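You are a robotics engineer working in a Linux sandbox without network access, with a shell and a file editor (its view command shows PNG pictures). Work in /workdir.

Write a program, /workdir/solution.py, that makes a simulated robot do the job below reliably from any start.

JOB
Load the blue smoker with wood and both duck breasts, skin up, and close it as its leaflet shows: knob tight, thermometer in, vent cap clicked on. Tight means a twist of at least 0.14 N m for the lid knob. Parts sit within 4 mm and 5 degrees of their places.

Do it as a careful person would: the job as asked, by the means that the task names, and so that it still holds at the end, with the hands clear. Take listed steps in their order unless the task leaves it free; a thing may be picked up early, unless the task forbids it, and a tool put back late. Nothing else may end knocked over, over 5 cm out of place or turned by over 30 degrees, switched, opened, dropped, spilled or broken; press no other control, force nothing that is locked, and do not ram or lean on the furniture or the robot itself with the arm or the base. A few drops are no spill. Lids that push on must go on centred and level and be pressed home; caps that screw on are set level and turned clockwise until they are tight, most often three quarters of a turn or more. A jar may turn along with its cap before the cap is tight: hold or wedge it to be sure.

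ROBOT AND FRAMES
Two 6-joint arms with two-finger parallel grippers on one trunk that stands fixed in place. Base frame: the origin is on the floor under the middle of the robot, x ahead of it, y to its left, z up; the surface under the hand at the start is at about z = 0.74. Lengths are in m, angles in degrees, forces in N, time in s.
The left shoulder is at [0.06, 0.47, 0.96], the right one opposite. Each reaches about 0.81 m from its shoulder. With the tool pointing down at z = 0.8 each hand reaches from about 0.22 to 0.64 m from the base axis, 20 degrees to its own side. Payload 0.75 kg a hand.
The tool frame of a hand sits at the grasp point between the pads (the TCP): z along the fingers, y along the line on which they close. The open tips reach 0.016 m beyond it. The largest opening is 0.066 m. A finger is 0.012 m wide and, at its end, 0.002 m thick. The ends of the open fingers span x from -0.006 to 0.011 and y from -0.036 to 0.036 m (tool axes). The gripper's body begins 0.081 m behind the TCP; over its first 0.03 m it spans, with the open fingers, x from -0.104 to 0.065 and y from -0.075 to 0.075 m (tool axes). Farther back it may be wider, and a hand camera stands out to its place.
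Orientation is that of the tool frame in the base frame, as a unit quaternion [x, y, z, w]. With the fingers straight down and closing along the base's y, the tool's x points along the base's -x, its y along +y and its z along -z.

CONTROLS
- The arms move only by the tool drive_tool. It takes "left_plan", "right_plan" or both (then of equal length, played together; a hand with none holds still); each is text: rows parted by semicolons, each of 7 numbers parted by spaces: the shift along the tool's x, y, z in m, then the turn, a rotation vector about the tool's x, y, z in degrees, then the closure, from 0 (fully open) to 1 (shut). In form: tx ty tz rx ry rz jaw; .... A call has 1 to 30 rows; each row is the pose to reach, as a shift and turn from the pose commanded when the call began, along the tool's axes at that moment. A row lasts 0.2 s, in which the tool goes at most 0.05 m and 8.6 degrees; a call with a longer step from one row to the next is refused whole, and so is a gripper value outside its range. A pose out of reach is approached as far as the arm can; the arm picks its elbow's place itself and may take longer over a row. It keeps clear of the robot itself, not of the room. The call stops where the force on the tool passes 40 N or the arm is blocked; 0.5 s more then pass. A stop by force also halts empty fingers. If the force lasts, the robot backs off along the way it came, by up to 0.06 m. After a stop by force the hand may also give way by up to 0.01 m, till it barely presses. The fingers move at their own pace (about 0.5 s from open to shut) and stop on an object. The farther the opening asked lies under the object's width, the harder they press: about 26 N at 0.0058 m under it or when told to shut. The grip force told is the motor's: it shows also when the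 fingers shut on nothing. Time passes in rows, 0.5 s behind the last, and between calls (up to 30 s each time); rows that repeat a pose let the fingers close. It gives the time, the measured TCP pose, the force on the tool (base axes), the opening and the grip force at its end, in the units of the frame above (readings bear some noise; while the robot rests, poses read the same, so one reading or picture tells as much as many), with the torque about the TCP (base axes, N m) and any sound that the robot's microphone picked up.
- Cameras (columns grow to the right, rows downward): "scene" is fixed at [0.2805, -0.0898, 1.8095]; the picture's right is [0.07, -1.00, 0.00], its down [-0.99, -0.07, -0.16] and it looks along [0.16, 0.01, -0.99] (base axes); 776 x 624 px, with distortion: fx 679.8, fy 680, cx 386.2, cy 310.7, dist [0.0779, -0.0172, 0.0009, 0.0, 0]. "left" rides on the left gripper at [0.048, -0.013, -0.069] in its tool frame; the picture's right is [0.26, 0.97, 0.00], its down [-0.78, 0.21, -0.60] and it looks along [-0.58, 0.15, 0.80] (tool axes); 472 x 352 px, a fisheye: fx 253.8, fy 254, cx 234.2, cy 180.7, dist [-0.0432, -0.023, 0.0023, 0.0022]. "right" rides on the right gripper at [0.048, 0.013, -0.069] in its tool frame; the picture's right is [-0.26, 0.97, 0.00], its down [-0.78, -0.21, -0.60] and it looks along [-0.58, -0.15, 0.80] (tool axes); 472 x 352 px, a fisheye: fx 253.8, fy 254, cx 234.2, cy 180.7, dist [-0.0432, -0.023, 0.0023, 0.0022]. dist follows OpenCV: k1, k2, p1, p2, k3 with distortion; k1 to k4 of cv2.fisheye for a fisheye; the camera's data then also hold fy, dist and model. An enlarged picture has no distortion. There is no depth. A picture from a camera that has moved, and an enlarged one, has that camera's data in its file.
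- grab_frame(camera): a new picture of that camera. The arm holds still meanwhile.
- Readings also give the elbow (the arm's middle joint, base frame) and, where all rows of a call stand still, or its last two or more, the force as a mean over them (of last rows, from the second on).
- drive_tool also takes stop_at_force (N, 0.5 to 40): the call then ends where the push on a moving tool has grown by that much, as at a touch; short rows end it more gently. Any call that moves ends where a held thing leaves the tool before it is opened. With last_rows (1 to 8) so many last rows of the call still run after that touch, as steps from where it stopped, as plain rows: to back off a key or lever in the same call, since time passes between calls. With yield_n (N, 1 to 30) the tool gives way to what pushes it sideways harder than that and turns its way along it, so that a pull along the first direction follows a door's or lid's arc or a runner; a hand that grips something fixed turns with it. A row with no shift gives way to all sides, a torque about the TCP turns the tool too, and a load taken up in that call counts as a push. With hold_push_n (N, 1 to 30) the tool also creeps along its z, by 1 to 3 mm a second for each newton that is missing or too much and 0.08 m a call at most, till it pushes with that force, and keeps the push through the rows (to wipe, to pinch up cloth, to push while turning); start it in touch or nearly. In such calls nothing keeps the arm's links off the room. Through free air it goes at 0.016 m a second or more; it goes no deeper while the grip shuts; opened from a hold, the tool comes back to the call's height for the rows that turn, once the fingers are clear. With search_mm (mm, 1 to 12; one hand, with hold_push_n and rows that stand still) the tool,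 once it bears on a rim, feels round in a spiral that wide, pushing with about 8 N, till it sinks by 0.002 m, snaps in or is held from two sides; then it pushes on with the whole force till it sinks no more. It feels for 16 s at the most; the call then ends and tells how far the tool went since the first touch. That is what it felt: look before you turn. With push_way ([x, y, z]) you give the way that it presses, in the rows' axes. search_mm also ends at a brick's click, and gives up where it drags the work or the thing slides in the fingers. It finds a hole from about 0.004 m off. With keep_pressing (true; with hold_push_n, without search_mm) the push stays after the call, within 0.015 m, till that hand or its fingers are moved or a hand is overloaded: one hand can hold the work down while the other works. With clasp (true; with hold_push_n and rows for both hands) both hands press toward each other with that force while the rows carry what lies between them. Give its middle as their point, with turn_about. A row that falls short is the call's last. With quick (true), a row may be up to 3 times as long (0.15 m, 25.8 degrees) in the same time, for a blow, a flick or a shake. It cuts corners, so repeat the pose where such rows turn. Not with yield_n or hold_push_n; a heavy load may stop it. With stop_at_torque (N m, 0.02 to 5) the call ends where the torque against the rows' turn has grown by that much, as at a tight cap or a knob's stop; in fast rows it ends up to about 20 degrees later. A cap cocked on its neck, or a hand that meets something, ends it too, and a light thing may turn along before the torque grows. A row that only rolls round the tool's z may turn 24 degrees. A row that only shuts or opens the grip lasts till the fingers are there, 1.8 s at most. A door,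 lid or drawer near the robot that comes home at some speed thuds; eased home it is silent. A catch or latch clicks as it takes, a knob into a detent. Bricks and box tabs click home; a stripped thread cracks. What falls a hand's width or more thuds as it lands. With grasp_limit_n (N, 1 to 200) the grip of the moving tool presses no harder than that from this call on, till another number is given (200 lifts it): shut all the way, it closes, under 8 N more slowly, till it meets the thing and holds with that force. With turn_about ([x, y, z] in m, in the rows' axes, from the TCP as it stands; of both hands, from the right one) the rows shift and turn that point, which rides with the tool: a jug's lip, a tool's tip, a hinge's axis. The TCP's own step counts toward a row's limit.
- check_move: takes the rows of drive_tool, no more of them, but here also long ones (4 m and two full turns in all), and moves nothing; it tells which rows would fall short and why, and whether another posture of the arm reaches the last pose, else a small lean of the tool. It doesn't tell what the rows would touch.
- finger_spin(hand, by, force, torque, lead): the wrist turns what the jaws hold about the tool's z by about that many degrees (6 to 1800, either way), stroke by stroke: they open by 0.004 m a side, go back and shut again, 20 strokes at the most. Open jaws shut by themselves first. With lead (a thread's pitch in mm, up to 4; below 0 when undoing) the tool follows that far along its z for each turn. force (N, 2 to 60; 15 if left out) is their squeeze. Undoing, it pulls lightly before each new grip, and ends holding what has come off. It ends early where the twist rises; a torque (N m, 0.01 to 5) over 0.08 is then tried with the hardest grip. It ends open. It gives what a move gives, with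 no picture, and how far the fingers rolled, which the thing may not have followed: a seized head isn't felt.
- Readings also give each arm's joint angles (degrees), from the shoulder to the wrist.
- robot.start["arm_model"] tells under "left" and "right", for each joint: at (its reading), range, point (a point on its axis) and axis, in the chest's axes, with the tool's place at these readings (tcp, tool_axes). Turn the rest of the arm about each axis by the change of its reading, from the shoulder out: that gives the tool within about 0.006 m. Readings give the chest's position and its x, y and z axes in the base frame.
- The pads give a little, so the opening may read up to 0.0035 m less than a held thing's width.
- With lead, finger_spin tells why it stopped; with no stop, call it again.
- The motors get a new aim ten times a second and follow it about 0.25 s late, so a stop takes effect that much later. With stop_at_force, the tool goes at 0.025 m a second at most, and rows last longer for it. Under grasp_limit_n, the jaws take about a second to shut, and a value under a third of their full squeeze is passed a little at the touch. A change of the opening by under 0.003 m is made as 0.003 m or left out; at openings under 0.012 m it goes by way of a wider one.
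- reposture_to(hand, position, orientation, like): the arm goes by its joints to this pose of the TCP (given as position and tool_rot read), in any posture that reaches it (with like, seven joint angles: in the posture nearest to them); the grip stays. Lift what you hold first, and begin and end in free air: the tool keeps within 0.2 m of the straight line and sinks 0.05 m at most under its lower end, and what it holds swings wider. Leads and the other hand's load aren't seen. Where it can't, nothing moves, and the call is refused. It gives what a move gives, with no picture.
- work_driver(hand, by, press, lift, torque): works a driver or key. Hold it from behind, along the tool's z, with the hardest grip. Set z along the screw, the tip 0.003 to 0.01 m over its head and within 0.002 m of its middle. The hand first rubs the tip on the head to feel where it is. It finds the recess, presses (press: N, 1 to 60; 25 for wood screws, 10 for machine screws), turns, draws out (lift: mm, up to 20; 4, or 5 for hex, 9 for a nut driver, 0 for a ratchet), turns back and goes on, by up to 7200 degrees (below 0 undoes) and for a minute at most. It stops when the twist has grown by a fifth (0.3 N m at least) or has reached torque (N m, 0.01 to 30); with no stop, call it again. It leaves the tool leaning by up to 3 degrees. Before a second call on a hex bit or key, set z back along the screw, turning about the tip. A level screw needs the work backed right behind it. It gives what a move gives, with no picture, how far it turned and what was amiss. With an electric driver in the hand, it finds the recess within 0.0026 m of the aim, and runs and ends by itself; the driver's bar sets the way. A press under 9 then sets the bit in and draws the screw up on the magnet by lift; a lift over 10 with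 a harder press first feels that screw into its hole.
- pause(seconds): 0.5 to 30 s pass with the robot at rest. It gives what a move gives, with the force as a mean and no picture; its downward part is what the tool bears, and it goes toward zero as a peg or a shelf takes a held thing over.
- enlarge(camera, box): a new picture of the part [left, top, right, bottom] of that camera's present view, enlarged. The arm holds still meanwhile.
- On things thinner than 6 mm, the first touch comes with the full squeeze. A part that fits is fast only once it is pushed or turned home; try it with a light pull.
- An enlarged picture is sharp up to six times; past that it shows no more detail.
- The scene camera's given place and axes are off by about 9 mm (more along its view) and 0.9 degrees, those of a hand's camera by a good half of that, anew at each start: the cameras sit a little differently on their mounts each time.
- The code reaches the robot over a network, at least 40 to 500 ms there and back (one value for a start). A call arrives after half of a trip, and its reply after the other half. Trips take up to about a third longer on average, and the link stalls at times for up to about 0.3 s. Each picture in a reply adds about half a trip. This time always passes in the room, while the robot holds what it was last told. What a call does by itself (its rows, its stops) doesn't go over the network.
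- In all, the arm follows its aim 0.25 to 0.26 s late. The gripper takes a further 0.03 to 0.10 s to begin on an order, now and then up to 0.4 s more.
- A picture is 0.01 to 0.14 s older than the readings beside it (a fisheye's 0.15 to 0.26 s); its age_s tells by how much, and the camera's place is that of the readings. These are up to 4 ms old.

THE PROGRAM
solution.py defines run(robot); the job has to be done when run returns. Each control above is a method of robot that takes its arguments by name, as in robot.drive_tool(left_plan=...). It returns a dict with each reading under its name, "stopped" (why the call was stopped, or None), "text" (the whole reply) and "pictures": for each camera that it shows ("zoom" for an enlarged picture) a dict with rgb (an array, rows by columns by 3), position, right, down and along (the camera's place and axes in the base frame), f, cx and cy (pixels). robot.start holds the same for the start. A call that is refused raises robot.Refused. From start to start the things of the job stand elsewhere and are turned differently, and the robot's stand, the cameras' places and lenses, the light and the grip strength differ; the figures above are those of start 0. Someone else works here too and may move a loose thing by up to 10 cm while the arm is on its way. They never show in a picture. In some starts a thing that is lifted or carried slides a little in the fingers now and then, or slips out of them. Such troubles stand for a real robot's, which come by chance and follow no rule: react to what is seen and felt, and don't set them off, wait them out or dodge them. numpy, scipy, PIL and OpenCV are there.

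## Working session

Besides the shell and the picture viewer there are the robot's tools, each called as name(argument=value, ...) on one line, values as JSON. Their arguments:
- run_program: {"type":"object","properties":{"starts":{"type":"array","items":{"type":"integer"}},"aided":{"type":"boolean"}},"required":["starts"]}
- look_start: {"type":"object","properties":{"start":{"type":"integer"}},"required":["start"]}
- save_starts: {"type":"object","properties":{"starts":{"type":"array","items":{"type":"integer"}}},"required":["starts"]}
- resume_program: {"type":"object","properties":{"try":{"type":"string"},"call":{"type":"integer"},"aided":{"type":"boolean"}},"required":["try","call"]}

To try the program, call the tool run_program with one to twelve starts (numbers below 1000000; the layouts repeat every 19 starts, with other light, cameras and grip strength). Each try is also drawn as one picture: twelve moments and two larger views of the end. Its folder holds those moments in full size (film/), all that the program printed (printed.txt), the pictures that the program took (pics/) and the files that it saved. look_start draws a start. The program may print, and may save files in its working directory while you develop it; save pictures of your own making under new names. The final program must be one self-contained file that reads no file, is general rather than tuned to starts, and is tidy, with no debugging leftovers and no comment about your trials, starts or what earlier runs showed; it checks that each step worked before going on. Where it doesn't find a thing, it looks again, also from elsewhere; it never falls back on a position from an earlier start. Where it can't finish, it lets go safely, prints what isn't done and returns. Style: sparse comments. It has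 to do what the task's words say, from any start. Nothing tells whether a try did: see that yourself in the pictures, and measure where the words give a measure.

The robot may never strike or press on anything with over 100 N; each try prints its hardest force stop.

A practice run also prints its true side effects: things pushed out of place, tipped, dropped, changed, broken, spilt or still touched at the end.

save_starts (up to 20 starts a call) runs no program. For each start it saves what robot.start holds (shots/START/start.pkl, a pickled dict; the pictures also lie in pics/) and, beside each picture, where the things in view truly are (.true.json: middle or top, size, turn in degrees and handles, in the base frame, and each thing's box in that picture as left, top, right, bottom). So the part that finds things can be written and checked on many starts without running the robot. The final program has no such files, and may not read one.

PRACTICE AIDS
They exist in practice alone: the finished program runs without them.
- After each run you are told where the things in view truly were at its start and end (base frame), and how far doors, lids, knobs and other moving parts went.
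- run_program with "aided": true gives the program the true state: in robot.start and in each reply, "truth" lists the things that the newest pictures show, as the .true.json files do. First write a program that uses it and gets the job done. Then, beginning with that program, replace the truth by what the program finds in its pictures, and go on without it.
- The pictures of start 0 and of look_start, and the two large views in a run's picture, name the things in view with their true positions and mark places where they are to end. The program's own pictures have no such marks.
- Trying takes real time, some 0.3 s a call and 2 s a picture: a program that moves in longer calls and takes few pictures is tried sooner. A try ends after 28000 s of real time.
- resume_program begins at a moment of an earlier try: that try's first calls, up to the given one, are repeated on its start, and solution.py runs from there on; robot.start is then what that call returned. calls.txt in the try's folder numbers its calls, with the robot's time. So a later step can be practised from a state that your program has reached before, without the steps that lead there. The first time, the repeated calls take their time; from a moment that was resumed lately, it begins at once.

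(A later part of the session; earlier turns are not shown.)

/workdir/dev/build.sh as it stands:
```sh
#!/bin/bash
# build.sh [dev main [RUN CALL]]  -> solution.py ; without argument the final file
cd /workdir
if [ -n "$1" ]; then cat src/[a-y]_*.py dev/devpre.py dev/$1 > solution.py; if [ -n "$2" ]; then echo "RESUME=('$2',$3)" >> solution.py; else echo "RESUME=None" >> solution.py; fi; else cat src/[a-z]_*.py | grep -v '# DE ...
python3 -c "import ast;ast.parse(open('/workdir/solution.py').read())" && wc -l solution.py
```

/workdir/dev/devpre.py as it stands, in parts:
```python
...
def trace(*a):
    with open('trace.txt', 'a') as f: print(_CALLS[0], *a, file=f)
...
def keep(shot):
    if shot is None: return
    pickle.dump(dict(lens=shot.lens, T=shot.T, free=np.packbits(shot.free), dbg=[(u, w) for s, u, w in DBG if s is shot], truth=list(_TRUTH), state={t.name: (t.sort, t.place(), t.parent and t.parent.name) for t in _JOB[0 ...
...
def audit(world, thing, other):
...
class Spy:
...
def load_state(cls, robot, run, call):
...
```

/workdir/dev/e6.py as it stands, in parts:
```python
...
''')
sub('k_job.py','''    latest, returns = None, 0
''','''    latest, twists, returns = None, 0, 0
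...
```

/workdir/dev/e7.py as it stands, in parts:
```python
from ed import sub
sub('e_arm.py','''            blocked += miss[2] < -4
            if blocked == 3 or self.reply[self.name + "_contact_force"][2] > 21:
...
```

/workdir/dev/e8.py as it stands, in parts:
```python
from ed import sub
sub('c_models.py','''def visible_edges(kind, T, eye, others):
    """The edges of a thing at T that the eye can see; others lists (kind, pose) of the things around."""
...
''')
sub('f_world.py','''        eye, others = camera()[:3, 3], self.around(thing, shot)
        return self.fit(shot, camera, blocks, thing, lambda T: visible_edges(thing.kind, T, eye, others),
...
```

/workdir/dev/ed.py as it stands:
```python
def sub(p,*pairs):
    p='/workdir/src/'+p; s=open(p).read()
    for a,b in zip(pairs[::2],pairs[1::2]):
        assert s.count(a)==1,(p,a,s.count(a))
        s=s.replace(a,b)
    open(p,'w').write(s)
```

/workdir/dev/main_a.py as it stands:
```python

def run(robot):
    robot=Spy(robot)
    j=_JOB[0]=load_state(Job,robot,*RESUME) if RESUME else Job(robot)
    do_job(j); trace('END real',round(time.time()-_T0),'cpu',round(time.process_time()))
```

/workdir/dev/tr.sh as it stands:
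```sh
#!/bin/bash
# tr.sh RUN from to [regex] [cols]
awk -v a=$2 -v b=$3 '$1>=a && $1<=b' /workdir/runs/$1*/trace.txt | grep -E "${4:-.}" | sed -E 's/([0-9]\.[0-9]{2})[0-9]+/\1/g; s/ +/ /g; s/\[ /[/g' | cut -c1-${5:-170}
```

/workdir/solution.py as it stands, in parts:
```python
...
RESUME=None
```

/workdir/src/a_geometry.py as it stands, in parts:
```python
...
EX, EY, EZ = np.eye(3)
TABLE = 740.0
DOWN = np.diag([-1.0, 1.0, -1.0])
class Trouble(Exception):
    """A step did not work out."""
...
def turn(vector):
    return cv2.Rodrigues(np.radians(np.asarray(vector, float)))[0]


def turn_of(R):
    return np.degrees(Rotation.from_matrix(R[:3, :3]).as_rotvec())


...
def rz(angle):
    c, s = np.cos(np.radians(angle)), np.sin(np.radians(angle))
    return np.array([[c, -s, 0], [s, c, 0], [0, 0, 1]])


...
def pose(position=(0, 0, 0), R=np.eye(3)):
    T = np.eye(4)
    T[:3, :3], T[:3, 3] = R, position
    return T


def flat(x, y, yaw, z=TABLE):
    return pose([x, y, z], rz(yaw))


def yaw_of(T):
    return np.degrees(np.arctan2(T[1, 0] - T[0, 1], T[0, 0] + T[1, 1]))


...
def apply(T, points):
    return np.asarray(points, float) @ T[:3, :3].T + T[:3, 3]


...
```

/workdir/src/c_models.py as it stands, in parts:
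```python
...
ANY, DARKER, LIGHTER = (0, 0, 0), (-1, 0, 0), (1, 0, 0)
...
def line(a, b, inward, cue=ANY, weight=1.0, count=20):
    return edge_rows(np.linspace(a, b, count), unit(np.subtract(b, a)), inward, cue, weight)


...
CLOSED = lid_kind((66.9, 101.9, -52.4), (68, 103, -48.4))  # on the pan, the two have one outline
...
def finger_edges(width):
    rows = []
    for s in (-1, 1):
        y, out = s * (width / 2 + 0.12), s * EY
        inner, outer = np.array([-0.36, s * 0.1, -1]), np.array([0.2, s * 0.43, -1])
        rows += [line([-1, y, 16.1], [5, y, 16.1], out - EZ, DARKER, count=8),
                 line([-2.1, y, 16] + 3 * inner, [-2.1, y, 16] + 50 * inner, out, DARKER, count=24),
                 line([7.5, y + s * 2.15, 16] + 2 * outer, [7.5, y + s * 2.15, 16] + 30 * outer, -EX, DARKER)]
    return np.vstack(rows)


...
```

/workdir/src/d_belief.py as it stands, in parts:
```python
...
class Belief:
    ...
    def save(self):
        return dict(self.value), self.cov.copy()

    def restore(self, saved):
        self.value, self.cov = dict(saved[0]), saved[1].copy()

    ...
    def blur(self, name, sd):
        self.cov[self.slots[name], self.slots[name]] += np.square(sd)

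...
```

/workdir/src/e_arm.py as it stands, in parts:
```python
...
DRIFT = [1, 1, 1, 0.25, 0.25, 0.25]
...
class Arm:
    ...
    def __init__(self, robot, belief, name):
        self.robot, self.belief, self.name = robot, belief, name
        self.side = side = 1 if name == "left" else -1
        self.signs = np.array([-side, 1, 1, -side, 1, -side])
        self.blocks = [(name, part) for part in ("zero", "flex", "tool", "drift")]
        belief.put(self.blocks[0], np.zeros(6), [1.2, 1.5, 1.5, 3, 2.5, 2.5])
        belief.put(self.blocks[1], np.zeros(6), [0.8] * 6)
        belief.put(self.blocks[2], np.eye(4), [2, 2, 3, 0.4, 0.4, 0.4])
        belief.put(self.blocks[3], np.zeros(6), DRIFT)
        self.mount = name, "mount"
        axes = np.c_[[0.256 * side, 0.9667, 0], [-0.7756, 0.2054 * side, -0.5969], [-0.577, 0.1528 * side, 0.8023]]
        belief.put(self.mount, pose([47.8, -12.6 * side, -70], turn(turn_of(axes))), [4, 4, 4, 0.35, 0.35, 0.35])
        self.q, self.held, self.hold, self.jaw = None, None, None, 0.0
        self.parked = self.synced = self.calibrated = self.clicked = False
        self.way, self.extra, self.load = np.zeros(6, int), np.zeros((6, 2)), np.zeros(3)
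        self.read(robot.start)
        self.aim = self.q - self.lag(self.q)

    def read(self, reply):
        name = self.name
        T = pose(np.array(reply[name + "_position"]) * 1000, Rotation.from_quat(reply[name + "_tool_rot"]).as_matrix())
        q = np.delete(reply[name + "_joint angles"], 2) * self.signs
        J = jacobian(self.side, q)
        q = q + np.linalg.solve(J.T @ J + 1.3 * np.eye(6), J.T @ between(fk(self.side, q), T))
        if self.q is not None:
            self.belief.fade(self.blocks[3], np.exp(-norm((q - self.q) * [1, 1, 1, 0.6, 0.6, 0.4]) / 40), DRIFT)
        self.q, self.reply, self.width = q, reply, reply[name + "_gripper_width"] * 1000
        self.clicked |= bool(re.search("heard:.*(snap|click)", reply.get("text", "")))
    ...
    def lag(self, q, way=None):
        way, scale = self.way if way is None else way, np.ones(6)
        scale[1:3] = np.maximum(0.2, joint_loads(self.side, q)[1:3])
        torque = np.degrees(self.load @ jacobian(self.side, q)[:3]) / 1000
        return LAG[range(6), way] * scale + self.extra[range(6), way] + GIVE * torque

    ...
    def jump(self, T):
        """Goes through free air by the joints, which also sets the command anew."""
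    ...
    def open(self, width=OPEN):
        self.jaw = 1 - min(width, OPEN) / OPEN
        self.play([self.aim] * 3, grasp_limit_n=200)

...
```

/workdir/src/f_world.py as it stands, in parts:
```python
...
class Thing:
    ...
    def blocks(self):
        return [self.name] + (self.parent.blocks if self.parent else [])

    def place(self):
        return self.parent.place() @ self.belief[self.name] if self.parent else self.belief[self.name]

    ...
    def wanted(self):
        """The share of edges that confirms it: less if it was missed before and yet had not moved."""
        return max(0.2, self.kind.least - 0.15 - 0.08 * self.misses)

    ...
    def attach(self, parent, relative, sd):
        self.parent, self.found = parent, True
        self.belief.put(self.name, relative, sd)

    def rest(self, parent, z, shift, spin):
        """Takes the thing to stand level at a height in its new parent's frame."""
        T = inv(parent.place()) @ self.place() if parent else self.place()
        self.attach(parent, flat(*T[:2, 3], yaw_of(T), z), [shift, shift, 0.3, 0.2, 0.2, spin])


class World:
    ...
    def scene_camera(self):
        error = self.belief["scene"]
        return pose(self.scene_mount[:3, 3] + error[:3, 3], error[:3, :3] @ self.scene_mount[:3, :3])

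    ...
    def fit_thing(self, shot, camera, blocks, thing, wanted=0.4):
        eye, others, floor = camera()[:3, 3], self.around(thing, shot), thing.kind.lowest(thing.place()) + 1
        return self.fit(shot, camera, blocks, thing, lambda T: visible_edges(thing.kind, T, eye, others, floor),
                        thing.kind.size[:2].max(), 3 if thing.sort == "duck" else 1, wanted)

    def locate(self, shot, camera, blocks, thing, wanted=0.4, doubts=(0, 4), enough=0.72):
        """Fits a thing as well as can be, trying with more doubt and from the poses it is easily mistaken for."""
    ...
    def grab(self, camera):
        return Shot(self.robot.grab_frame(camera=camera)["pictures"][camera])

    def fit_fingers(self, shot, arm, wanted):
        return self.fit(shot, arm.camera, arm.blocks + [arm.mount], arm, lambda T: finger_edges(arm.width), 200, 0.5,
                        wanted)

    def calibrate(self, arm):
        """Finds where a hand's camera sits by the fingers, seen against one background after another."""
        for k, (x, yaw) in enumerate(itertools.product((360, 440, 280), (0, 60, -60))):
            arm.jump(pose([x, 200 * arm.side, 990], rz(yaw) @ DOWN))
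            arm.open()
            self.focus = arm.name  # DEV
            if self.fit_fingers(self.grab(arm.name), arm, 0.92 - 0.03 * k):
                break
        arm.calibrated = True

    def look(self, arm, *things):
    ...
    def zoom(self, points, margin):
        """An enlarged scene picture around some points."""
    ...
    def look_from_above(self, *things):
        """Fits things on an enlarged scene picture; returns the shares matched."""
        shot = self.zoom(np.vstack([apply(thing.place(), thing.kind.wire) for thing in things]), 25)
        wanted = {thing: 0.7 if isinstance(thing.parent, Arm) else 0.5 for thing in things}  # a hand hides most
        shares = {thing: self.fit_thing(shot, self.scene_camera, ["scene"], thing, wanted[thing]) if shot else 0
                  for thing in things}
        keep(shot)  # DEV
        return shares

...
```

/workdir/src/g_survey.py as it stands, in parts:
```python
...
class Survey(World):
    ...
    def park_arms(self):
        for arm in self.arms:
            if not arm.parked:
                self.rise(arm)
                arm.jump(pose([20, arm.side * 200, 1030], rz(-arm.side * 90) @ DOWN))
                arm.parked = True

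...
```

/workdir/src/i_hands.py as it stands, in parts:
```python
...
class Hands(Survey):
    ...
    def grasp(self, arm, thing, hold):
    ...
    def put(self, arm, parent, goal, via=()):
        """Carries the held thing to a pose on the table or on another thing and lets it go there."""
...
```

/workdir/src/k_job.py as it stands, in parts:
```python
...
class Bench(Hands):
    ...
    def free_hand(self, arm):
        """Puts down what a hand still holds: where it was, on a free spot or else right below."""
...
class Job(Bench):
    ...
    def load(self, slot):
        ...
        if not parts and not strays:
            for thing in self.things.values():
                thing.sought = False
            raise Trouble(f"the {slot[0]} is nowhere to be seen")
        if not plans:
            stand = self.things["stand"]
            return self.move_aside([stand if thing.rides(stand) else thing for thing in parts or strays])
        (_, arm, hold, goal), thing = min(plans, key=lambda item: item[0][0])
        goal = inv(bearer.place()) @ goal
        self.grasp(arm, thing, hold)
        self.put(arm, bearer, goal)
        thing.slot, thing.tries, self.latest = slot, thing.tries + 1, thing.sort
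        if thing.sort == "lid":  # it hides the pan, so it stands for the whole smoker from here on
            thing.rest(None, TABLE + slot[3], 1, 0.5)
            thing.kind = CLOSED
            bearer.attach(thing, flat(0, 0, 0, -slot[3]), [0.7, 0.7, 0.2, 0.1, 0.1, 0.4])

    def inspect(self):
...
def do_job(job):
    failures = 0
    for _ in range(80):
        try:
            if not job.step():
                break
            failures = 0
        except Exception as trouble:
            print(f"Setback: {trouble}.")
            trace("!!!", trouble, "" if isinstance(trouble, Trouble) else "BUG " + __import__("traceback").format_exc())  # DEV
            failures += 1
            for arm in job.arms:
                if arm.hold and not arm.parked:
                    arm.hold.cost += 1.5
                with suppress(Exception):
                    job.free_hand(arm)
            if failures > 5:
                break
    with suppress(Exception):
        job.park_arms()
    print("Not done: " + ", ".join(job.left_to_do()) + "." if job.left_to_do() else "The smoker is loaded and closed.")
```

```bash
cd /workdir/dev; cat > e100.py <<'E'
from ed import sub
sub('c_models.py','line([-1, y, 16.1], [5, y, 16.1], out - EZ, DARKER, count=8)','line([-1, y, 16.1], [5, y, 16.1], out - EZ, DARKER, 3, 8)')
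sub('f_world.py','''        for k, (x, yaw) in enumerate(itertools.product((360, 440, 280), (0, 60, -60))):
            arm.jump(pose([x, 200 * arm.side, 990], rz(yaw) @ DOWN))
            arm.open()
            self.focus = arm.name  # DEV
            if self.fit_fingers(self.grab(arm.name), arm, 0.92 - 0.03 * k):
                break
        arm.calibrated = True
''','''        shares = {}
        for x, yaw in itertools.product((360, 440, 280), (0, 60, -60)):
            arm.jump(pose([x, 200 * arm.side, 990], rz(yaw) @ DOWN))
            arm.open()
            self.focus = arm.name  # DEV
            shot = self.grab(arm.name)
            shares[shot] = self.fit_fingers(shot, arm, 2)
            if max(shares.values()) > 0.945 - 0.015 * len(shares):
                break
        self.fit_fingers(max(shares, key=shares.get), arm, 0.6)
        arm.calibrated = True
''',
'''        wanted = {thing: 0.7 if isinstance(thing.parent, Arm) else 0.5 for thing in things}  # a hand hides most
        shares = {thing: self.fit_thing(shot, self.scene_camera, ["scene"], thing, wanted[thing]) if shot else 0
                  for thing in things}
        keep(shot)  # DEV
''','''        shares = dict.fromkeys(things, 0)
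        for thing in things if shot else ():
            arm = isinstance(thing.parent, Arm) and thing.parent
            shares[thing] = self.fit_thing(shot, self.scene_camera, ["scene"], thing, 0.7 if arm else 0.5)
            if arm and thing.sort == "lid" and not shares[thing]:  # it blinds the hand's camera, so the arm may be off
                before = self.belief.save()
                self.belief.blur(arm.blocks[3], [3, 3, 0, 0, 0, 0.5])
                shares[thing] = self.fit_thing(shot, self.scene_camera, ["scene"], thing, 0.8)
                if not shares[thing]:
                    self.belief.restore(before)
        keep(shot)  # DEV
''')
sub('e_arm.py','''        belief.put(self.blocks[0], np.zeros(6), [1.2, 1.5, 1.5, 3, 2.5, 2.5])
        belief.put(self.blocks[1], np.zeros(6), [0.8] * 6)
        belief.put(self.blocks[2], np.eye(4), [2, 2, 3, 0.4, 0.4, 0.4])
        belief.put(self.blocks[3], np.zeros(6), DRIFT)
        self.mount = name, "mount"
        axes = np.c_[[0.256 * side, 0.9667, 0], [-0.7756, 0.2054 * side, -0.5969], [-0.577, 0.1528 * side, 0.8023]]
        belief.put(self.mount, pose([47.8, -12.6 * side, -70], turn(turn_of(axes))), [4, 4, 4, 0.35, 0.35, 0.35])
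        self.q, self.held, self.hold, self.jaw = None, None, None, 0.0
        self.parked = self.synced = self.calibrated = self.clicked = False
        self.way, self.extra, self.load = np.zeros(6, int), np.zeros((6, 2)), np.zeros(3)
        self.read(robot.start)
        self.aim = self.q - self.lag(self.q)
''','''        self.mount = name, "mount"
        self.q, self.held, self.hold, self.jaw = None, None, None, 0.0
        self.parked = self.synced = self.calibrated = self.clicked = False
        self.way, self.extra, self.load = np.zeros(6, int), np.zeros((6, 2)), np.zeros(3)
        self.forget()
        self.read(robot.start)
        self.aim = self.q - self.lag(self.q)

    def forget(self):
        """Drops all that is known of the errors of the readings and of where the camera sits."""
        belief, side, self.calibrated = self.belief, self.side, False
        belief.put(self.blocks[0], np.zeros(6), [1.2, 1.5, 1.5, 3, 2.5, 2.5])
        belief.put(self.blocks[1], np.zeros(6), [0.8] * 6)
        belief.put(self.blocks[2], np.eye(4), [2, 2, 3, 0.4, 0.4, 0.4])
        belief.put(self.blocks[3], np.zeros(6), DRIFT)
        axes = np.c_[[0.256 * side, 0.9667, 0], [-0.7756, 0.2054 * side, -0.5969], [-0.577, 0.1528 * side, 0.8023]]
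        belief.put(self.mount, pose([47.8, -12.6 * side, -70], turn(turn_of(axes))), [4, 4, 4, 0.35, 0.35, 0.35])
''')
sub('k_job.py','''        goal = inv(bearer.place()) @ goal
        self.grasp(arm, thing, hold)
        self.put(arm, bearer, goal)
        thing.slot, thing.tries, self.latest = slot, thing.tries + 1, thing.sort
        if thing.sort == "lid":  # it hides the pan, so it stands for the whole smoker from here on
            thing.rest(None, TABLE + slot[3], 1, 0.5)
            thing.kind = CLOSED
            bearer.attach(thing, flat(0, 0, 0, -slot[3]), [0.7, 0.7, 0.2, 0.1, 0.1, 0.4])
''','''        goal, sighting = inv(bearer.place()) @ goal, inv(self.scene_camera()) @ bearer.place()
        self.grasp(arm, thing, hold)
        self.put(arm, bearer, goal)
        thing.tries, self.latest = thing.tries + 1, thing.sort
        if thing.sort == "lid":
            self.close(thing, bearer, slot[3], sighting)
        thing.slot = slot

    def close(self, lid, pan, z, sighting):
        """Checks the lid against where the pan was seen before; it then stands for the whole smoker."""
        self.park_arms()
        lid.rest(None, TABLE + z, 3, 1.5)
        shot = self.zoom(apply(lid.place(), lid.kind.wire), 25)
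        self.locate(shot, self.scene_camera, ["scene"], lid)
        T = self.scene_camera() @ sighting
        trace("CLOSE", (lid.place() - T)[:3, 3]); keep(shot); audit(self, lid, pan)  # DEV
        if 3.5 < norm((lid.place() - T)[:2, 3]) < 12 and lid.tries < 4:  # further off, the whole smoker was moved
            pan.attach(None, flat(*T[:2, 3], yaw_of(T)), [0.3, 0.3, 0.3, 0.1, 0.1, 0.2])
            lid.rest(pan, z, 0.5, 0.3)
            raise Trouble("the lid sits askew")
        lid.kind = CLOSED
        pan.attach(lid, flat(0, 0, 0, -z), [0.7, 0.7, 0.2, 0.1, 0.1, 0.4])
''',
'''            for arm in job.arms:
                if arm.hold and not arm.parked:
                    arm.hold.cost += 1.5
                with suppress(Exception):
                    job.free_hand(arm)
            if failures > 5:
''','''            for arm in [arm for arm in job.arms if arm.hold and not arm.parked]:
                arm.hold.cost += 1.5
                with suppress(Exception):
                    job.free_hand(arm)
                    if failures == 3:
                        job.park_arms()
                        arm.forget()
            if failures > 6:
''')
E
python3 e100.py; awk 'length>120 && !/# DEV$/' ../src/*.py; grep -n "def flat" -A4 ../src/a_geometry.py; cat ../src/h_plan.py
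```

```text
62:def flat(x, y, yaw, z=TABLE):
63-    return pose([x, y, z], rz(yaw))
64-
65-
66-def yaw_of(T):


# ---------------------------------------------------------------- grasps and places

class Hold:
    """The tool's pose on a thing, with the fingertips at a point."""

    def __init__(self, point, R, width, room, cost):
        self.point, self.T, self.cost = point, pose(point - R @ TIP, R), cost
        self.width, self.opening, self.release = width, min(OPEN, width + 2 * room), min(OPEN, width + 7)
        self.least = max(1.2, min(width - 4, 0.8 * width))
        self.note = round(yaw_of(R @ DOWN)), round(tilt_of(R @ DOWN)), room  # DEV


def holds(point, widths, lean, tilts=(0,), rooms=(8, 4.5), cost=0):
    """Holds for each direction of the closing line in widths that lean by up to lean and reach down to a point."""
    return [Hold(point + 4.8 * abs(ry(a)[0, 2]) * EZ, rz(yaw) @ rx(tilt) @ ry(-a) @ DOWN, width, room,
                 cost + (a / 20) ** 2 + (tilt / 4) ** 2 + (room < 7))
            for yaw, width in widths.items() for a in range(-(lean // 10) * 5, lean + 1, 5)
            for tilt in tilts for room in rooms]


def coaxial(z):
    """Holds from which the last joint alone turns a knob or dial."""
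    turns = [rz(yaw) @ DOWN for yaw in range(0, 360, 15)]
    return [Hold(R @ TIP + (16 + z) * EZ, R, 36, room, room < 7) for R in turns for room in (8, 4.5)]


def slanted(z, widths, step=10):
    """Holds through a point of a thing's axis from all sides, for when it has tipped over."""
    turns = [(rz(yaw) @ ry(a) @ DOWN, width) for yaw, width in widths.items() for a in range(-175, 180, step)]
    return [Hold(z * EZ + 3 * R[:, 2], R, width, 7, 0) for R, width in turns]


@lru_cache(None)
def behind(sort, heading):
    """Holds with both fingers just behind a thing, to push it toward a heading in its own frame."""
    (z, width, _), kind, back = PUSHES[sort], KINDS[sort], -rz(heading)[:, 0]
    rear, choices = (kind.wire[kind.wire[:, 2] > z - 4] @ back).max() + 2.5, []
    for a, b, yaw in itertools.product(range(-15, 41 if sort == "grid" else 31, 5), range(-20, 21, 5), (90, 270)):
        R = rz(heading + 90) @ rx(a) @ ry(b) @ rz(yaw) @ DOWN
        hand = apply(pose(z * EZ - R @ TIP, R), hand_body(width).wire)
        overhang = -(hand[hand[:, 2] < kind.high[2] + 3] @ back).min()
        if overhang < 40:
            choices.append(Hold((rear + overhang) * back + z * EZ, R, width, 0, (tilt_of(R @ DOWN) / 20) ** 2))
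    return choices


def all_round(width, step=15):
    return dict.fromkeys(range(0, 360, step), width)


SIDEWAYS = 0, -3, 3, -6, 6
BLOCK_WIDTHS, DUCK_WIDTHS = {-3: 26.5, 87: 30.3, 177: 26.5, 267: 30.3}, {0: 50, 180: 50}
HOLDS = {
    "block": holds((0, 0, 3.5), BLOCK_WIDTHS, 30) + holds((0, 0, 7.5), BLOCK_WIDTHS, 30, cost=3),
    "duck": holds((0, 0, 4), DUCK_WIDTHS, 40, SIDEWAYS) + holds((0, 0, 10.2), DUCK_WIDTHS, 40, cost=14),
    "guard": holds((0, 0, 28.5), {90: 12, 270: 12}, 45, SIDEWAYS, (10,)),
    "grid": holds((0, 0, 10), {0: 3, 180: 3}, 45, SIDEWAYS, (10,)),
    "lid": holds((0, 0, 42), all_round(6), 35, rooms=(10,)),
    "knob": coaxial(13) + holds((0, 0, 13), all_round(36, 30), 25, cost=4),
    "cap": holds((0, 0, 5), all_round(24), 0) + holds((0, 0, 5), all_round(24, 30), 25, cost=4),
    "thermometer": holds((0, 0, 41), all_round(36), 0) + holds((0, 0, 41), all_round(36, 30), 25, cost=4),
    "stand": holds((0, 0, 18), {0: 44, 180: 44}, 40),
}
SLANTED = {"block": slanted(8.5, BLOCK_WIDTHS), "cap": slanted(8.5, all_round(24, 45)),
           "knob": slanted(19, all_round(36, 45)), "thermometer": slanted(44.5, all_round(36, 45)),
           "duck": slanted(12, DUCK_WIDTHS, 5)}
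KNOB_RIM, DIAL_RIM = coaxial(13), coaxial(41)
CAP_TOP = holds((0, 0, 17), all_round(0), 0, rooms=(17,))
LONG_WALLS = [hold for x in (-66.5, 66.5) for hold in holds((x, 0, 49.5), {90: 3, 270: 3}, 45, SIDEWAYS, (8,))]
SHORT_WALLS = {z: [hold for y in (-101.5, 101.5) for hold in holds((0, y, z), {0: 3, 180: 3}, 30, SIDEWAYS, (7,))]
               for z in (42, 52)}
BAR_ENDS = [hold for y in (-43, 43) for hold in holds((0, y, 28.5), {90: 12, 270: 12}, 45, SIDEWAYS, (10,))]
# The height and opening of the fingers and the headings for pushing a thing.
PUSHES = {"stand": (22, 40, (90, 270)), "grid": (18, 24, (90, 270)), "duck": (11, 16, (0, 180)),
          "block": (7, 12, range(0, 360, 90)), "knob": (16, 14, range(0, 360, 45))}


def strain(arm, T):
    """What a tool pose costs for being near the end of the arm's reach."""
    q = ik(arm.side, T) if T[2, 2] < -0.33 else None
    if q is None or q[1] > 69 or q[2] < 41 or q[4] < 14 or q[4] > 115 or abs(q[5]) > 162:
        return np.inf
    return (np.maximum(0, [(q[1] - 64) / 3, (65 - q[2]) / 12, (30 - q[4]) / 10, (abs(q[5]) - 140) / 15]) ** 2).sum()


def crowding(T, width, kind, place, layout):
    """What a tool pose costs for being near the thing it takes and those around."""
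    hand = hand_body(round(width))
    if hand.lowest(T) < TABLE + 2 or HOUSING.lowest(T) < TABLE + 8:
        return np.inf
    gap = clearance(hand, T, layout, 8)
    if gap < 2 or hand.gap(T, kind, place, 2) < 1:
        return np.inf
    return (8 - gap) ** 2 / 10 + (14 - hand.gap(T, PLATFORM, np.eye(4), 14)) ** 2 / 25  # the arm shuns its own base


def plan_move(arms, sort, start, goals, before, after, limit=40.0):
    """The cheapest (cost, arm, hold, goal) that takes a thing from start to one of the goals, or None."""
    kind, options, best, picks = KINDS[sort], [], None, {}
    tipped = start is not None and is_tipped(start)

    def effort(arm, T):
        return strain(arm, T) + tipped * ((tilt_of(T @ pose(R=DOWN)) / 30) ** 2 + (20 * T[2, 1]) ** 2)

    for arm, hold in itertools.product(arms, SLANTED.get(sort, []) if tipped else HOLDS[sort]):
        cost = hold.cost + (effort(arm, start @ hold.T) if start is not None else 0)
        if cost < limit:
            options += [(cost + effort(arm, goal @ hold.T), arm, hold, goal) for goal in goals
                        if abs((goal @ hold.T)[2, 1]) < 0.2]
    for cost, arm, hold, goal in sorted(options, key=lambda option: option[0]):
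        if cost >= limit:
            break
        if start is not None:
            if hold not in picks:
                picks[hold] = crowding(start @ hold.T, hold.opening, kind, start, before)
            cost += picks[hold]
        if cost < limit:
            cost += crowding(goal @ hold.T, hold.release, kind, goal, after)
        if cost < limit - 0.2 and (start is None or arm.path(*(raised(T @ hold.T, 70) for T in (start, goal)), 60)):
            best, limit = (cost, arm, hold, goal), cost - 0.3
    return best


def plan_touch(arms, thing, choices, layout):
    """The best (arm, hold) for working on a thing where it is."""
    def cost(option):
        arm, hold = option
        T = thing.place() @ hold.T
        return hold.cost + strain(arm, T) + (8 - clearance(hand_body(round(hold.opening)), T, layout, 8)) ** 2 / 10

    best = min(itertools.product(arms, choices), key=cost)
    if cost(best) == np.inf:
        raise Trouble(f"no hand reaches the {thing.sort}")
    return best


def plan_drag(arms, thing, choices, goal, layout):
    """The (arm, hold, pose) that slides a thing farthest toward a goal with the least strain, or None."""
    start, options, best, limit = thing.place(), [], None, np.inf
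    way = between(start, goal)
    for arm, hold in itertools.product(arms, choices):
        worst = 0
        for share in np.linspace(0, 1, 13):
            worst = max(worst, strain(arm, nudge(start, share * way) @ hold.T))
            if worst == np.inf:
                break
            pushing = (start[:3, :3] @ hold.point)[:2] @ way[:2] < 0
            if share * norm(way[:2]) > 15 or share == 1:
                cost = hold.cost / 2 + worst + 3 * worst ** 2 + 2 * pushing + 25 * (1 - share)
                options.append((cost, arm, hold, nudge(start, share * way)))
    for cost, arm, hold, end in sorted(options, key=lambda option: option[0]):
        for T in (start, end):
            if cost < limit:
                cost += crowding(T @ hold.T, hold.opening, thing.kind, T, layout)
        if cost < limit:
            best, limit = (arm, hold, end), cost
    return best
```

```bash
cd /workdir/dev; cat > e101.py <<'E'
from ed import sub
sub('k_job.py','''            for arm in [arm for arm in job.arms if arm.hold and not arm.parked]:
                arm.hold.cost += 1.5
                with suppress(Exception):
                    job.free_hand(arm)
                    if failures == 3:
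                        job.park_arms()
                        arm.forget()
''','''            busy = [arm for arm in job.arms if arm.hold and not arm.parked]
            for arm in job.arms:
                with suppress(Exception):
                    job.free_hand(arm)
            for arm in busy:
                arm.hold.cost += 1.5
                if failures == 3:  # the fault may lie in what was learnt about this arm
                    with suppress(Exception):
                        job.park_arms()
                        arm.forget()
''')
E
python3 e101.py; ./build.sh main_a.py 054_start163 89; cp ../solution.py /tmp/sol_163.py
```

```text
2437 solution.py
```

resume_program(try="054_start163", call=89, aided=true)

```text
start 163: the program ran to its end; ended at 1472 s after 852 calls; force stops 0; side effects: none; picture: runs/055_start163/film.png
truly, at the start (base frame, m): smoker pan middle [0.596, 0.06, 0.771], turned -92.0 degrees; cherry wood block middle [0.312, 0.049, 0.748], turned -174.0 degrees; cherry wood block middle [0.28, 0.001, 0.748], turned -4.0 degrees; cherry wood block middle [0.35, -0.242, 0.748], turned 172.0 degrees; drip guard middle [0.576, -0.1, 0.758], turned -99.0 degrees; wire smoker grid middle [0.549, -0.265, 0.755], turned -90.0 degrees; cured duck breast middle [0.419, 0.246, 0.761], turned -95.0 degrees; cured duck breast middle [0.411, 0.102, 0.761], turned -91.0 degrees; smoker lid middle [0.595, 0.245, 0.766], turned -77.0 degrees; lid thermometer middle [0.427, -0.014, 0.772], turned -92.0 degrees; lid knob middle [0.296, -0.327, 0.754], turned 76.0 degrees; vent cap middle [0.426, -0.054, 0.788], turned 88.0 degrees; thermometer stand middle [0.427, -0.032, 0.76], turned -92.0 degrees; narrow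 meat board middle [0.415, 0.174, 0.744], turned -93.0 degrees; smoked duck chunk middle [0.449, -0.374, 0.762], turned 99.0 degrees; smoked duck chunk middle [0.523, -0.374, 0.762], turned 90.0 degrees
truly, at the end (base frame, m): smoker pan middle [0.301, -0.056, 0.771], turned -90.0 degrees; smoker lid middle [0.302, -0.056, 0.821], turned -90.0 degrees; lid thermometer middle [0.385, -0.056, 0.835], turned -91.0 degrees; lid knob middle [0.302, -0.056, 0.849], turned 38.0 degrees; vent cap middle [0.232, -0.056, 0.844], turned 137.0 degrees
Setback: the fingers meet something beside the block.
Setback: the fingers meet something beside the block.
Setback: the fingers meet something beside the block.
Setback: the right arm stopped: stopped in row 8 (right hand): the held thing left the tool; the commanded pose is now the measured one.
Setback: the left arm stopped: stopped in row 8 (left hand): the held thing left the tool; the commanded pose is now the measured one.
Setback: the right arm stopped: stopped in row 12 (right hand): the held thing left the tool; the commanded pose is now the measured one.
The smoker is loaded and closed.
```

```bash
cd /workdir/dev; ./tr.sh 055_start163 0 2000 "fit left.*sd \[4|CLOSE|!!!|END|REST lid|INSPECT" 150 | head -50; python3 fin.py 055; cat fin.py
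```

```text
100 !!! the fingers meet something beside the block 
114 !!! the fingers meet something beside the block 
127 !!! the fingers meet something beside the block 
132 fit left BAD 0.85 92 [4.8 -2.1 -4.5 0.1 0. -0.4] sd [4. 4. 4. 0.4 0.4 0.4]
135 fit left BAD 0.98 103 [4.1 3.1 -4.4 0. 0. -0.5] sd [4. 4. 4. 0.4 0.4 0.4]
135 fit left ok 0.98 103 [4.1 3.1 -4.4 0. 0. -0.5] sd [4. 4. 4. 0.4 0.4 0.4]
334 INSPECT block 1 0.65 [-0.3 55.1 3.3] 0.9 0.5
378 INSPECT block 1 0.63 [0. 55. 3.5] 1.0 0.8
378 INSPECT block 3 0.69 [0.7 0.5 3.3] 0.8 0.8
414 INSPECT block 1 0.57 [0.5 55. 3.5] 1.1 1.2
414 INSPECT block 2 0.84 [0.7 -57.3 3.3] 1.4 0.7
414 INSPECT block 3 0.44 [1.2 -0.6 3.4] 1.4 1.3
468 INSPECT guard 0.95 [-0.9 1.2 3.4] 1.5 0.1
482 !!! the right arm stopped: stopped in row 8 (right hand): the held thing left the tool; the commanded pose is now the measured one 
490 INSPECT guard 0.94 [-0.9 1.2 3.4] 1.5 0.1
530 INSPECT grid 0.54 [0.3 1.1 46.7] 1.2 0.1
567 INSPECT duck 1 0.66 [-1.1 46.3 49.5] 1.2 0.5
582 !!! the left arm stopped: stopped in row 8 (left hand): the held thing left the tool; the commanded pose is now the measured one 
592 INSPECT duck 1 0.65 [-1.2 46.3 49.5] 1.2 0.5
639 INSPECT duck 1 0.65 [-1.1 46.3 49.5] 1.1 0.5
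639 INSPECT duck 2 0.64 [0.7 -47.2 49.5] 1.0 0.3
680 REST lid -1.03
687 CLOSE [0.4 0.1 54.4]
723 INSPECT knob 0.98 [-0.1 0.1 43.9] 0.1 0.0
767 INSPECT knob 0.98 [0.2 -0. 40. ] 0.2 0.0
804 INSPECT cap 1.0 [0.3 -70.1 41.5] 0.3 0.0
823 INSPECT cap 1.0 [-0. -70. 40.] 0.1 0.0
863 INSPECT thermometer 0.93 [-0.1 83.5 14. ] 0.3 0.0
880 !!! the right arm stopped: stopped in row 12 (right hand): the held thing left the tool; the commanded pose is now the measured one 
889 INSPECT thermometer 0.94 [0. 83.5 14. ] 0.2 0.0
926 INSPECT thermometer 0.93 [0.1 83.5 13.9] 0.2 0.0
941 INSPECT thermometer 0.94 [0.2 83.5 13.9] 0.3 0.0
941 END real 1437 cpu 196
055_start163 bl 1.4/0 bl 1.0/1 bl 1.4/1 gu 1.4/0 gr 1.1/0 du 1.2/1 du 1.2/0 kn 0.0/0 ca 0.5/0 th 0.6/1 stand 402/5 tw [0.31]
# fin.py RUNPREFIX.. : true final places of the parts in aided runs
import re,glob,sys,pickle,numpy as np
from lib import NAMES,wrap,SLOTS
num=lambda s:[float(x) for x in re.findall(r'-?\d+\.?\d*',s)]
for d in sorted(sum((glob.glob(f'/workdir/runs/{p}*') for p in sys.argv[1:]),[])):
    last={};L=open(d+'/trace.txt').read().split('\n')
    for a,b in zip(L,L[1:]):
        if 'INSPECT' in a and 'true rel' in b:
            n=re.match(r'\d+ INSPECT ([a-z]+( \d\b(?!\.))?)',a).group(1); v=num(b.split('true rel')[1]); last[n]=v+[num(b.split(' true ')[1])[0]]
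    o=[]
    for n,v in last.items():
        s=n.split()[0]; sl=min([k for k in SLOTS if k[0]==s],key=lambda k:abs(k[2]-v[1]))
        o.append('%s %.1f/%d%s'%(s[:2],np.linalg.norm([v[0],v[1]-sl[2],v[2]-sl[3]+(4 if s=='knob' else 1.5*(s=='cap'))]),0 if s in('knob','cap') else abs(wrap(v[3],180)),'/t%d'%v[4] if v[4] else ''))
    st=[]
    for f in sorted(glob.glob(d+'/shot*.pkl')):
        if len(st)>0 and f<sorted(glob.glob(d+'/shot*.pkl'))[-25]: continue
        t=[t for t in pickle.load(open(f,'rb'))['truth'] if t['name']=='thermometer stand']
        if t: st.append(t[0])
    s='stand %.0f/%.0f'%(1000*np.linalg.norm(np.subtract(st[0]['centre'],st[-1]['centre'])),wrap(st[0]['yaw']-st[-1]['yaw'])) if len(st)>1 else ''
    print(d.split('/')[-1],' '.join(o),s,'tw',[num(l)[-1] for l in L if ' twist ' in l][-1:])
```

View /workdir/runs/055_start163/film.png

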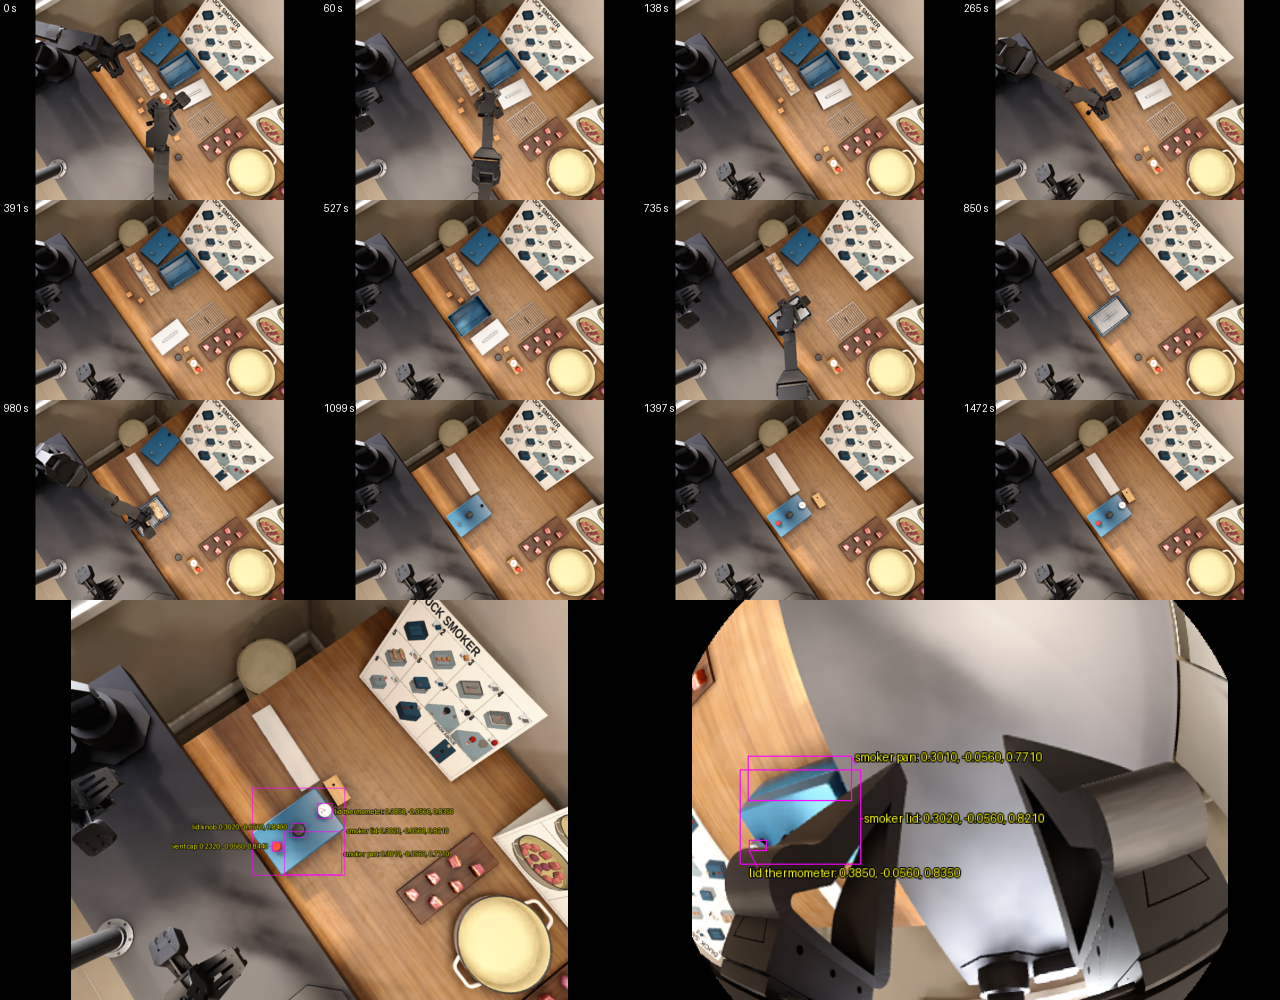

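```bash
cd /workdir/dev; cat > main_l.py <<'E'

def run(robot):
    robot=Spy(robot)
    j=_JOB[0]=load_state(Job,robot,*RESUME)
    put,step=j.put,j.step
    def skewed(arm,parent,goal,via=()):
        if arm.held.sort=='lid' and not arm.held.tries: goal=goal@pose([SKEW,0,0])
        return put(arm,parent,goal,via)
    j.put=skewed
    j.step=lambda: not j.things['knob'].slot and step()
    do_job(j); trace('END')
SKEW=0
E
./build.sh main_l.py 054_start151 489
```

```text
2444 solution.py
```

resume_program(try="054_start151", call=489, aided=true)

```text
start 151: the program ran to its end; ended at 784 s after 78 calls; force stops 0; side effects: none; picture: runs/056_start151/film.png
truly, at the start (base frame, m): smoker pan middle [0.587, -0.032, 0.771], turned -92.0 degrees; cherry wood block middle [0.335, 0.024, 0.748], turned 103.0 degrees; cherry wood block middle [0.419, -0.367, 0.748], turned -87.0 degrees; cherry wood block middle [0.431, -0.259, 0.748], turned 137.0 degrees; drip guard middle [0.597, -0.188, 0.758], turned -90.0 degrees; wire smoker grid middle [0.587, -0.348, 0.755], turned -81.0 degrees; cured duck breast middle [0.431, 0.152, 0.761], turned -92.0 degrees; cured duck breast middle [0.431, 0.008, 0.761], turned -88.0 degrees; smoker lid middle [0.59, 0.167, 0.766], turned -85.0 degrees; lid thermometer middle [0.403, -0.147, 0.772], turned -126.0 degrees; lid knob middle [0.306, -0.259, 0.754], turned -52.0 degrees; vent cap middle [0.379, -0.179, 0.788], turned 54.0 degrees; thermometer stand middle [0.392, -0.162, 0.76], turned -126.0 degrees; narrow meat board middle [0.431, 0.08, 0.744], turned -90.0 degrees; smoked duck chunk middle [0.449, -0.474, 0.762], turned 99.0 degrees; smoked duck chunk middle [0.486, -0.526,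 0.762], turned -81.0 degrees
truly, at the end (base frame, m): smoker pan middle [0.292, -0.149, 0.771], turned -90.0 degrees; drip guard middle [0.291, -0.149, 0.762], turned -90.0 degrees; smoker lid middle [0.292, -0.149, 0.821], turned -90.0 degrees; lid thermometer middle [0.255, 0.034, 0.772], turned -89.0 degrees; lid knob middle [0.292, -0.149, 0.853], turned -145.0 degrees; vent cap middle [0.256, -0.006, 0.788], turned 92.0 degrees; thermometer stand middle [0.256, 0.016, 0.76], turned -89.0 degrees
Not done: put in the cap, put in the thermometer, tighten the knob, click the cap on, put the stand back.
```

```bash
cd /workdir/dev; ./tr.sh 056_start151 0 2000 "AUDIT lid|CLOSE|!!!|END|REST lid|zoom|fit lid" 150 | head -50; sed -i 's/^SKEW=0/SKEW=-7/' main_l.py; ./build.sh main_l.py 054_start151 489
```

```text
490 fit lid BAD 0.77 167 [-0.4 -0.1 1. 0. -0. 0. ] sd [0.6 0.4 1.6 0.1 0.1 0.1]
491 zoom #2
494 fit lid ok 0.77 72 [2.7 3. 0.8 0.2 -0.4 0.2] sd [1.8 2. 1.5 0.3 0.4 0.4]
496 fit lid ok 0.76 98 [-1. 1.3 0.5 0.1 -0.1 -0.1] sd [1. 1. 0.9 0.3 0.3 0.5]
498 fit lid ok 0.64 86 [-0.1 0.3 0.4 0. -0. -0. ] sd [0.8 0.8 0.7 0.3 0.2 0.5]
498 fit lid ok 0.6 80 [-0.2 0.4 0.6 -0. 0.1 -0.2] sd [4.6 4.6 2.1 0.6 0.6 4.1]
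504 fit lid ok 0.5 53 [0.1 -0.3 -0.2 0.1 -0. 0. ] sd [0.6 0.6 0.6 0.2 0.2 0.3]
504 fit lid ok 0.62 61 [0.4 -1. -0.4 0.2 0.1 -0.5] sd [4.5 4.5 2.1 0.6 0.5 4. ]
504 AUDIT lid vs world err [3.7 -3.7 0.2] yaw -1.0 tilt est 0.1 true 0 
507 fit lid ok 0.73 61 [-0.2 -0.7 0.3 -0.4 -0.5 0.1] sd [1.1 1.3 1.3 2. 1.6 1.5]
512 fit lid ok 0.8 61 [-0.2 -0. -0. -0.1 0.1 0. ] sd [0.5 0.8 0.6 1. 0.5 0.5]
512 AUDIT lid vs pan err [-1.4 -3.1 -0.4] yaw -0.1 tilt est 0.3 true 1 true rel [-2. 0. 80.] yaw 0.0
513 zoom #9
513 fit lid BAD 0.62 52 [1.2 1.4 -2.7 -0.2 -0.1 0.1] sd [1.3 1.1 1.8 0.8 0.4 0.5]
513 fit lid ok 0.98 85 [0.8 3.1 -1.4 0.5 0.2 0.4] sd [3.3 3.2 1.8 0.8 0.4 0.7]
513 AUDIT lid vs pan err [-0.4 -0.1 -1.1] yaw 0.3 tilt est 0.7 true 1 true rel [-2. 0. 80.] yaw 0.0
518 fit lid ok 0.79 61 [-0.1 -0. -0. -0. 0. -0. ] sd [0.4 0.5 0.5 0.7 0.4 0.4]
518 AUDIT lid vs pan err [-0.4 -1.1 -2.1] yaw -0.2 tilt est 0.4 true 1 true rel [0. 1. 70.] yaw 0.0
519 zoom #11
519 fit lid ok 0.96 88 [0.1 -0.1 -1. 0.2 0.1 0.1] sd [0.6 0.7 1.7 0.5 0.4 0.3]
519 AUDIT lid vs pan err [-0.2 -1.1 -2.5] yaw -0.1 tilt est 0.4 true 1 true rel [0. 1. 70.] yaw 0.0
523 fit lid ok 0.8 61 [-0.1 -0. 0.1 -0. -0. -0. ] sd [0.4 0.5 0.5 0.6 0.4 0.4]
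523 AUDIT lid vs pan err [-0. -1.4 -1.5] yaw -0.2 tilt est 0.4 true 0 true rel [-1. 0. 70.] yaw 0.0
524 zoom #13
524 fit lid ok 0.92 84 [-0. 0.2 -0.7 0.1 0.1 0.1] sd [0.4 0.7 1.7 0.5 0.3 0.2]
524 AUDIT lid vs pan err [-0. -1.2 -1.8] yaw -0.2 tilt est 0.5 true 0 true rel [-1. 0. 70.] yaw 0.0
528 REST lid -2.21
529 fit lid ok 0.62 48 [0.4 1.8 0.7 -0.3 0.4 -0.3] sd [2. 2. 2. 2. 2. 2.]
529 AUDIT lid vs pan err [0.1 0.7 -1.6] yaw -0.0 tilt est 0.7 true 0 true rel [0. 0. 55.] yaw 0.0
533 fit lid ok 0.69 88 [-1.3 0.4 -0.7 0. 0.1 0.7] sd [2.2 2.2 1. 0.4 0.3 2. ]
533 fit lid ok 0.73 94 [-1. 0.4 -0.7 -0.1 0.3 0.4] sd [5.1 5.1 2.2 0.6 0.6 4.5]
533 AUDIT lid vs pan err [-0.1 1.1 -0.1] yaw 0.6 tilt est 0.2 true 0 true rel [-0. -1. 55.] yaw 0.0
535 zoom #16
535 fit lid ok 0.85 182 [0.4 -2.1 -1.4 0.1 0. -0.8] sd [3.1 3.1 1.5 0.2 0.2 1.5]
535 CLOSE [-0.9 -0.1 54.7]
535 AUDIT lid vs pan err [0.2 -0.5 -0.2] yaw -0.2 tilt est 0.1 true 0 true rel [-0. -1. 55.] yaw 0.0
536 fit lid BAD 0.91 194 [0.1 -0.1 0.6 -0. -0. -0. ] sd [0.4 0.6 1.5 0.2 0.2 0.2]
537 zoom #18
537 fit lid ok 0.85 179 [-0. -0.1 -0.8 0.1 0. -0. ] sd [1.5 1.6 1.5 0.2 0.2 0.7]
540 fit lid ok 0.79 117 [0.2 -0.5 0.1 -0.1 -0. 0.1] sd [1.3 1.3 1.3 0.3 0.3 0.3]
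542 fit lid ok 0.74 75 [0.3 -0.6 -0.2 0. -0. 0. ] sd [1. 0.9 1. 0.3 0.3 0.2]
553 fit lid ok 0.81 87 [-0.9 -0. 0.6 0. 0.2 -0. ] sd [0.9 1.2 1. 0.3 0.3 0.3]
558 fit lid ok 0.85 92 [-0.2 0.1 -0.3 -0. 0.1 -0. ] sd [0.5 0.5 0.6 0.2 0.2 0.2]
566 fit lid ok 0.87 107 [0.2 0.3 0.6 -0. 0. 0. ] sd [0.8 0.8 0.8 0.2 0.2 0.2]
567 END
2444 solution.py
```

resume_program(try="054_start151", call=489, aided=true)

```text
start 151: the program ran to its end; ended at 827 s after 110 calls; force stops 0; side effects: none; picture: runs/057_start151/film.png
truly, at the start (base frame, m): smoker pan middle [0.587, -0.032, 0.771], turned -92.0 degrees; cherry wood block middle [0.335, 0.024, 0.748], turned 103.0 degrees; cherry wood block middle [0.419, -0.367, 0.748], turned -87.0 degrees; cherry wood block middle [0.431, -0.259, 0.748], turned 137.0 degrees; drip guard middle [0.597, -0.188, 0.758], turned -90.0 degrees; wire smoker grid middle [0.587, -0.348, 0.755], turned -81.0 degrees; cured duck breast middle [0.431, 0.152, 0.761], turned -92.0 degrees; cured duck breast middle [0.431, 0.008, 0.761], turned -88.0 degrees; smoker lid middle [0.59, 0.167, 0.766], turned -85.0 degrees; lid thermometer middle [0.403, -0.147, 0.772], turned -126.0 degrees; lid knob middle [0.306, -0.259, 0.754], turned -52.0 degrees; vent cap middle [0.379, -0.179, 0.788], turned 54.0 degrees; thermometer stand middle [0.392, -0.162, 0.76], turned -126.0 degrees; narrow meat board middle [0.431, 0.08, 0.744], turned -90.0 degrees; smoked duck chunk middle [0.449, -0.474, 0.762], turned 99.0 degrees; smoked duck chunk middle [0.486, -0.526, 0.762], turned -81.0 degrees
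truly, at the end (base frame, m): smoker pan middle [0.292, -0.149, 0.771], turned -90.0 degrees; drip guard middle [0.291, -0.149, 0.762], turned -90.0 degrees; smoker lid middle [0.292, -0.148, 0.821], turned -90.0 degrees; lid thermometer middle [0.255, 0.034, 0.772], turned -89.0 degrees; lid knob middle [0.292, -0.148, 0.853], turned -145.0 degrees; vent cap middle [0.256, -0.006, 0.788], turned 92.0 degrees; thermometer stand middle [0.256, 0.016, 0.76], turned -89.0 degrees
Setback: the lid sits askew.
Not done: put in the cap, put in the thermometer, tighten the knob, click the cap on, put the stand back.
```

```bash
cd /workdir/dev; ./tr.sh 057_start151 0 2000 "CLOSE|!!!|END|REST lid|GRASP|LEVEL" 150; awk 'length>120 && !/# DEV$/' ../src/*.py; cp -r ../src src_057; ./build.sh main_a.py
```

```text
491 GRASP lid left (15, 35, 10) [595.4 162.1 740.2]
518 REST lid 2.50
519 LEVEL lid 2.5 [1.2 0. ] 1.1
525 CLOSE [0.5 5.3 54.9]
525 !!! the lid sits askew 
527 GRASP lid right (15, 0, 10) [296.1 -145.4 795. ]
554 REST lid -1.39
555 LEVEL lid -1.4 [-1. 0.5] 1.0
561 CLOSE [-0.5 0. 54.9]
563 GRASP knob right (75, 0, 8) [309. -261.5 740.2]
599 END
2437 solution.py
```

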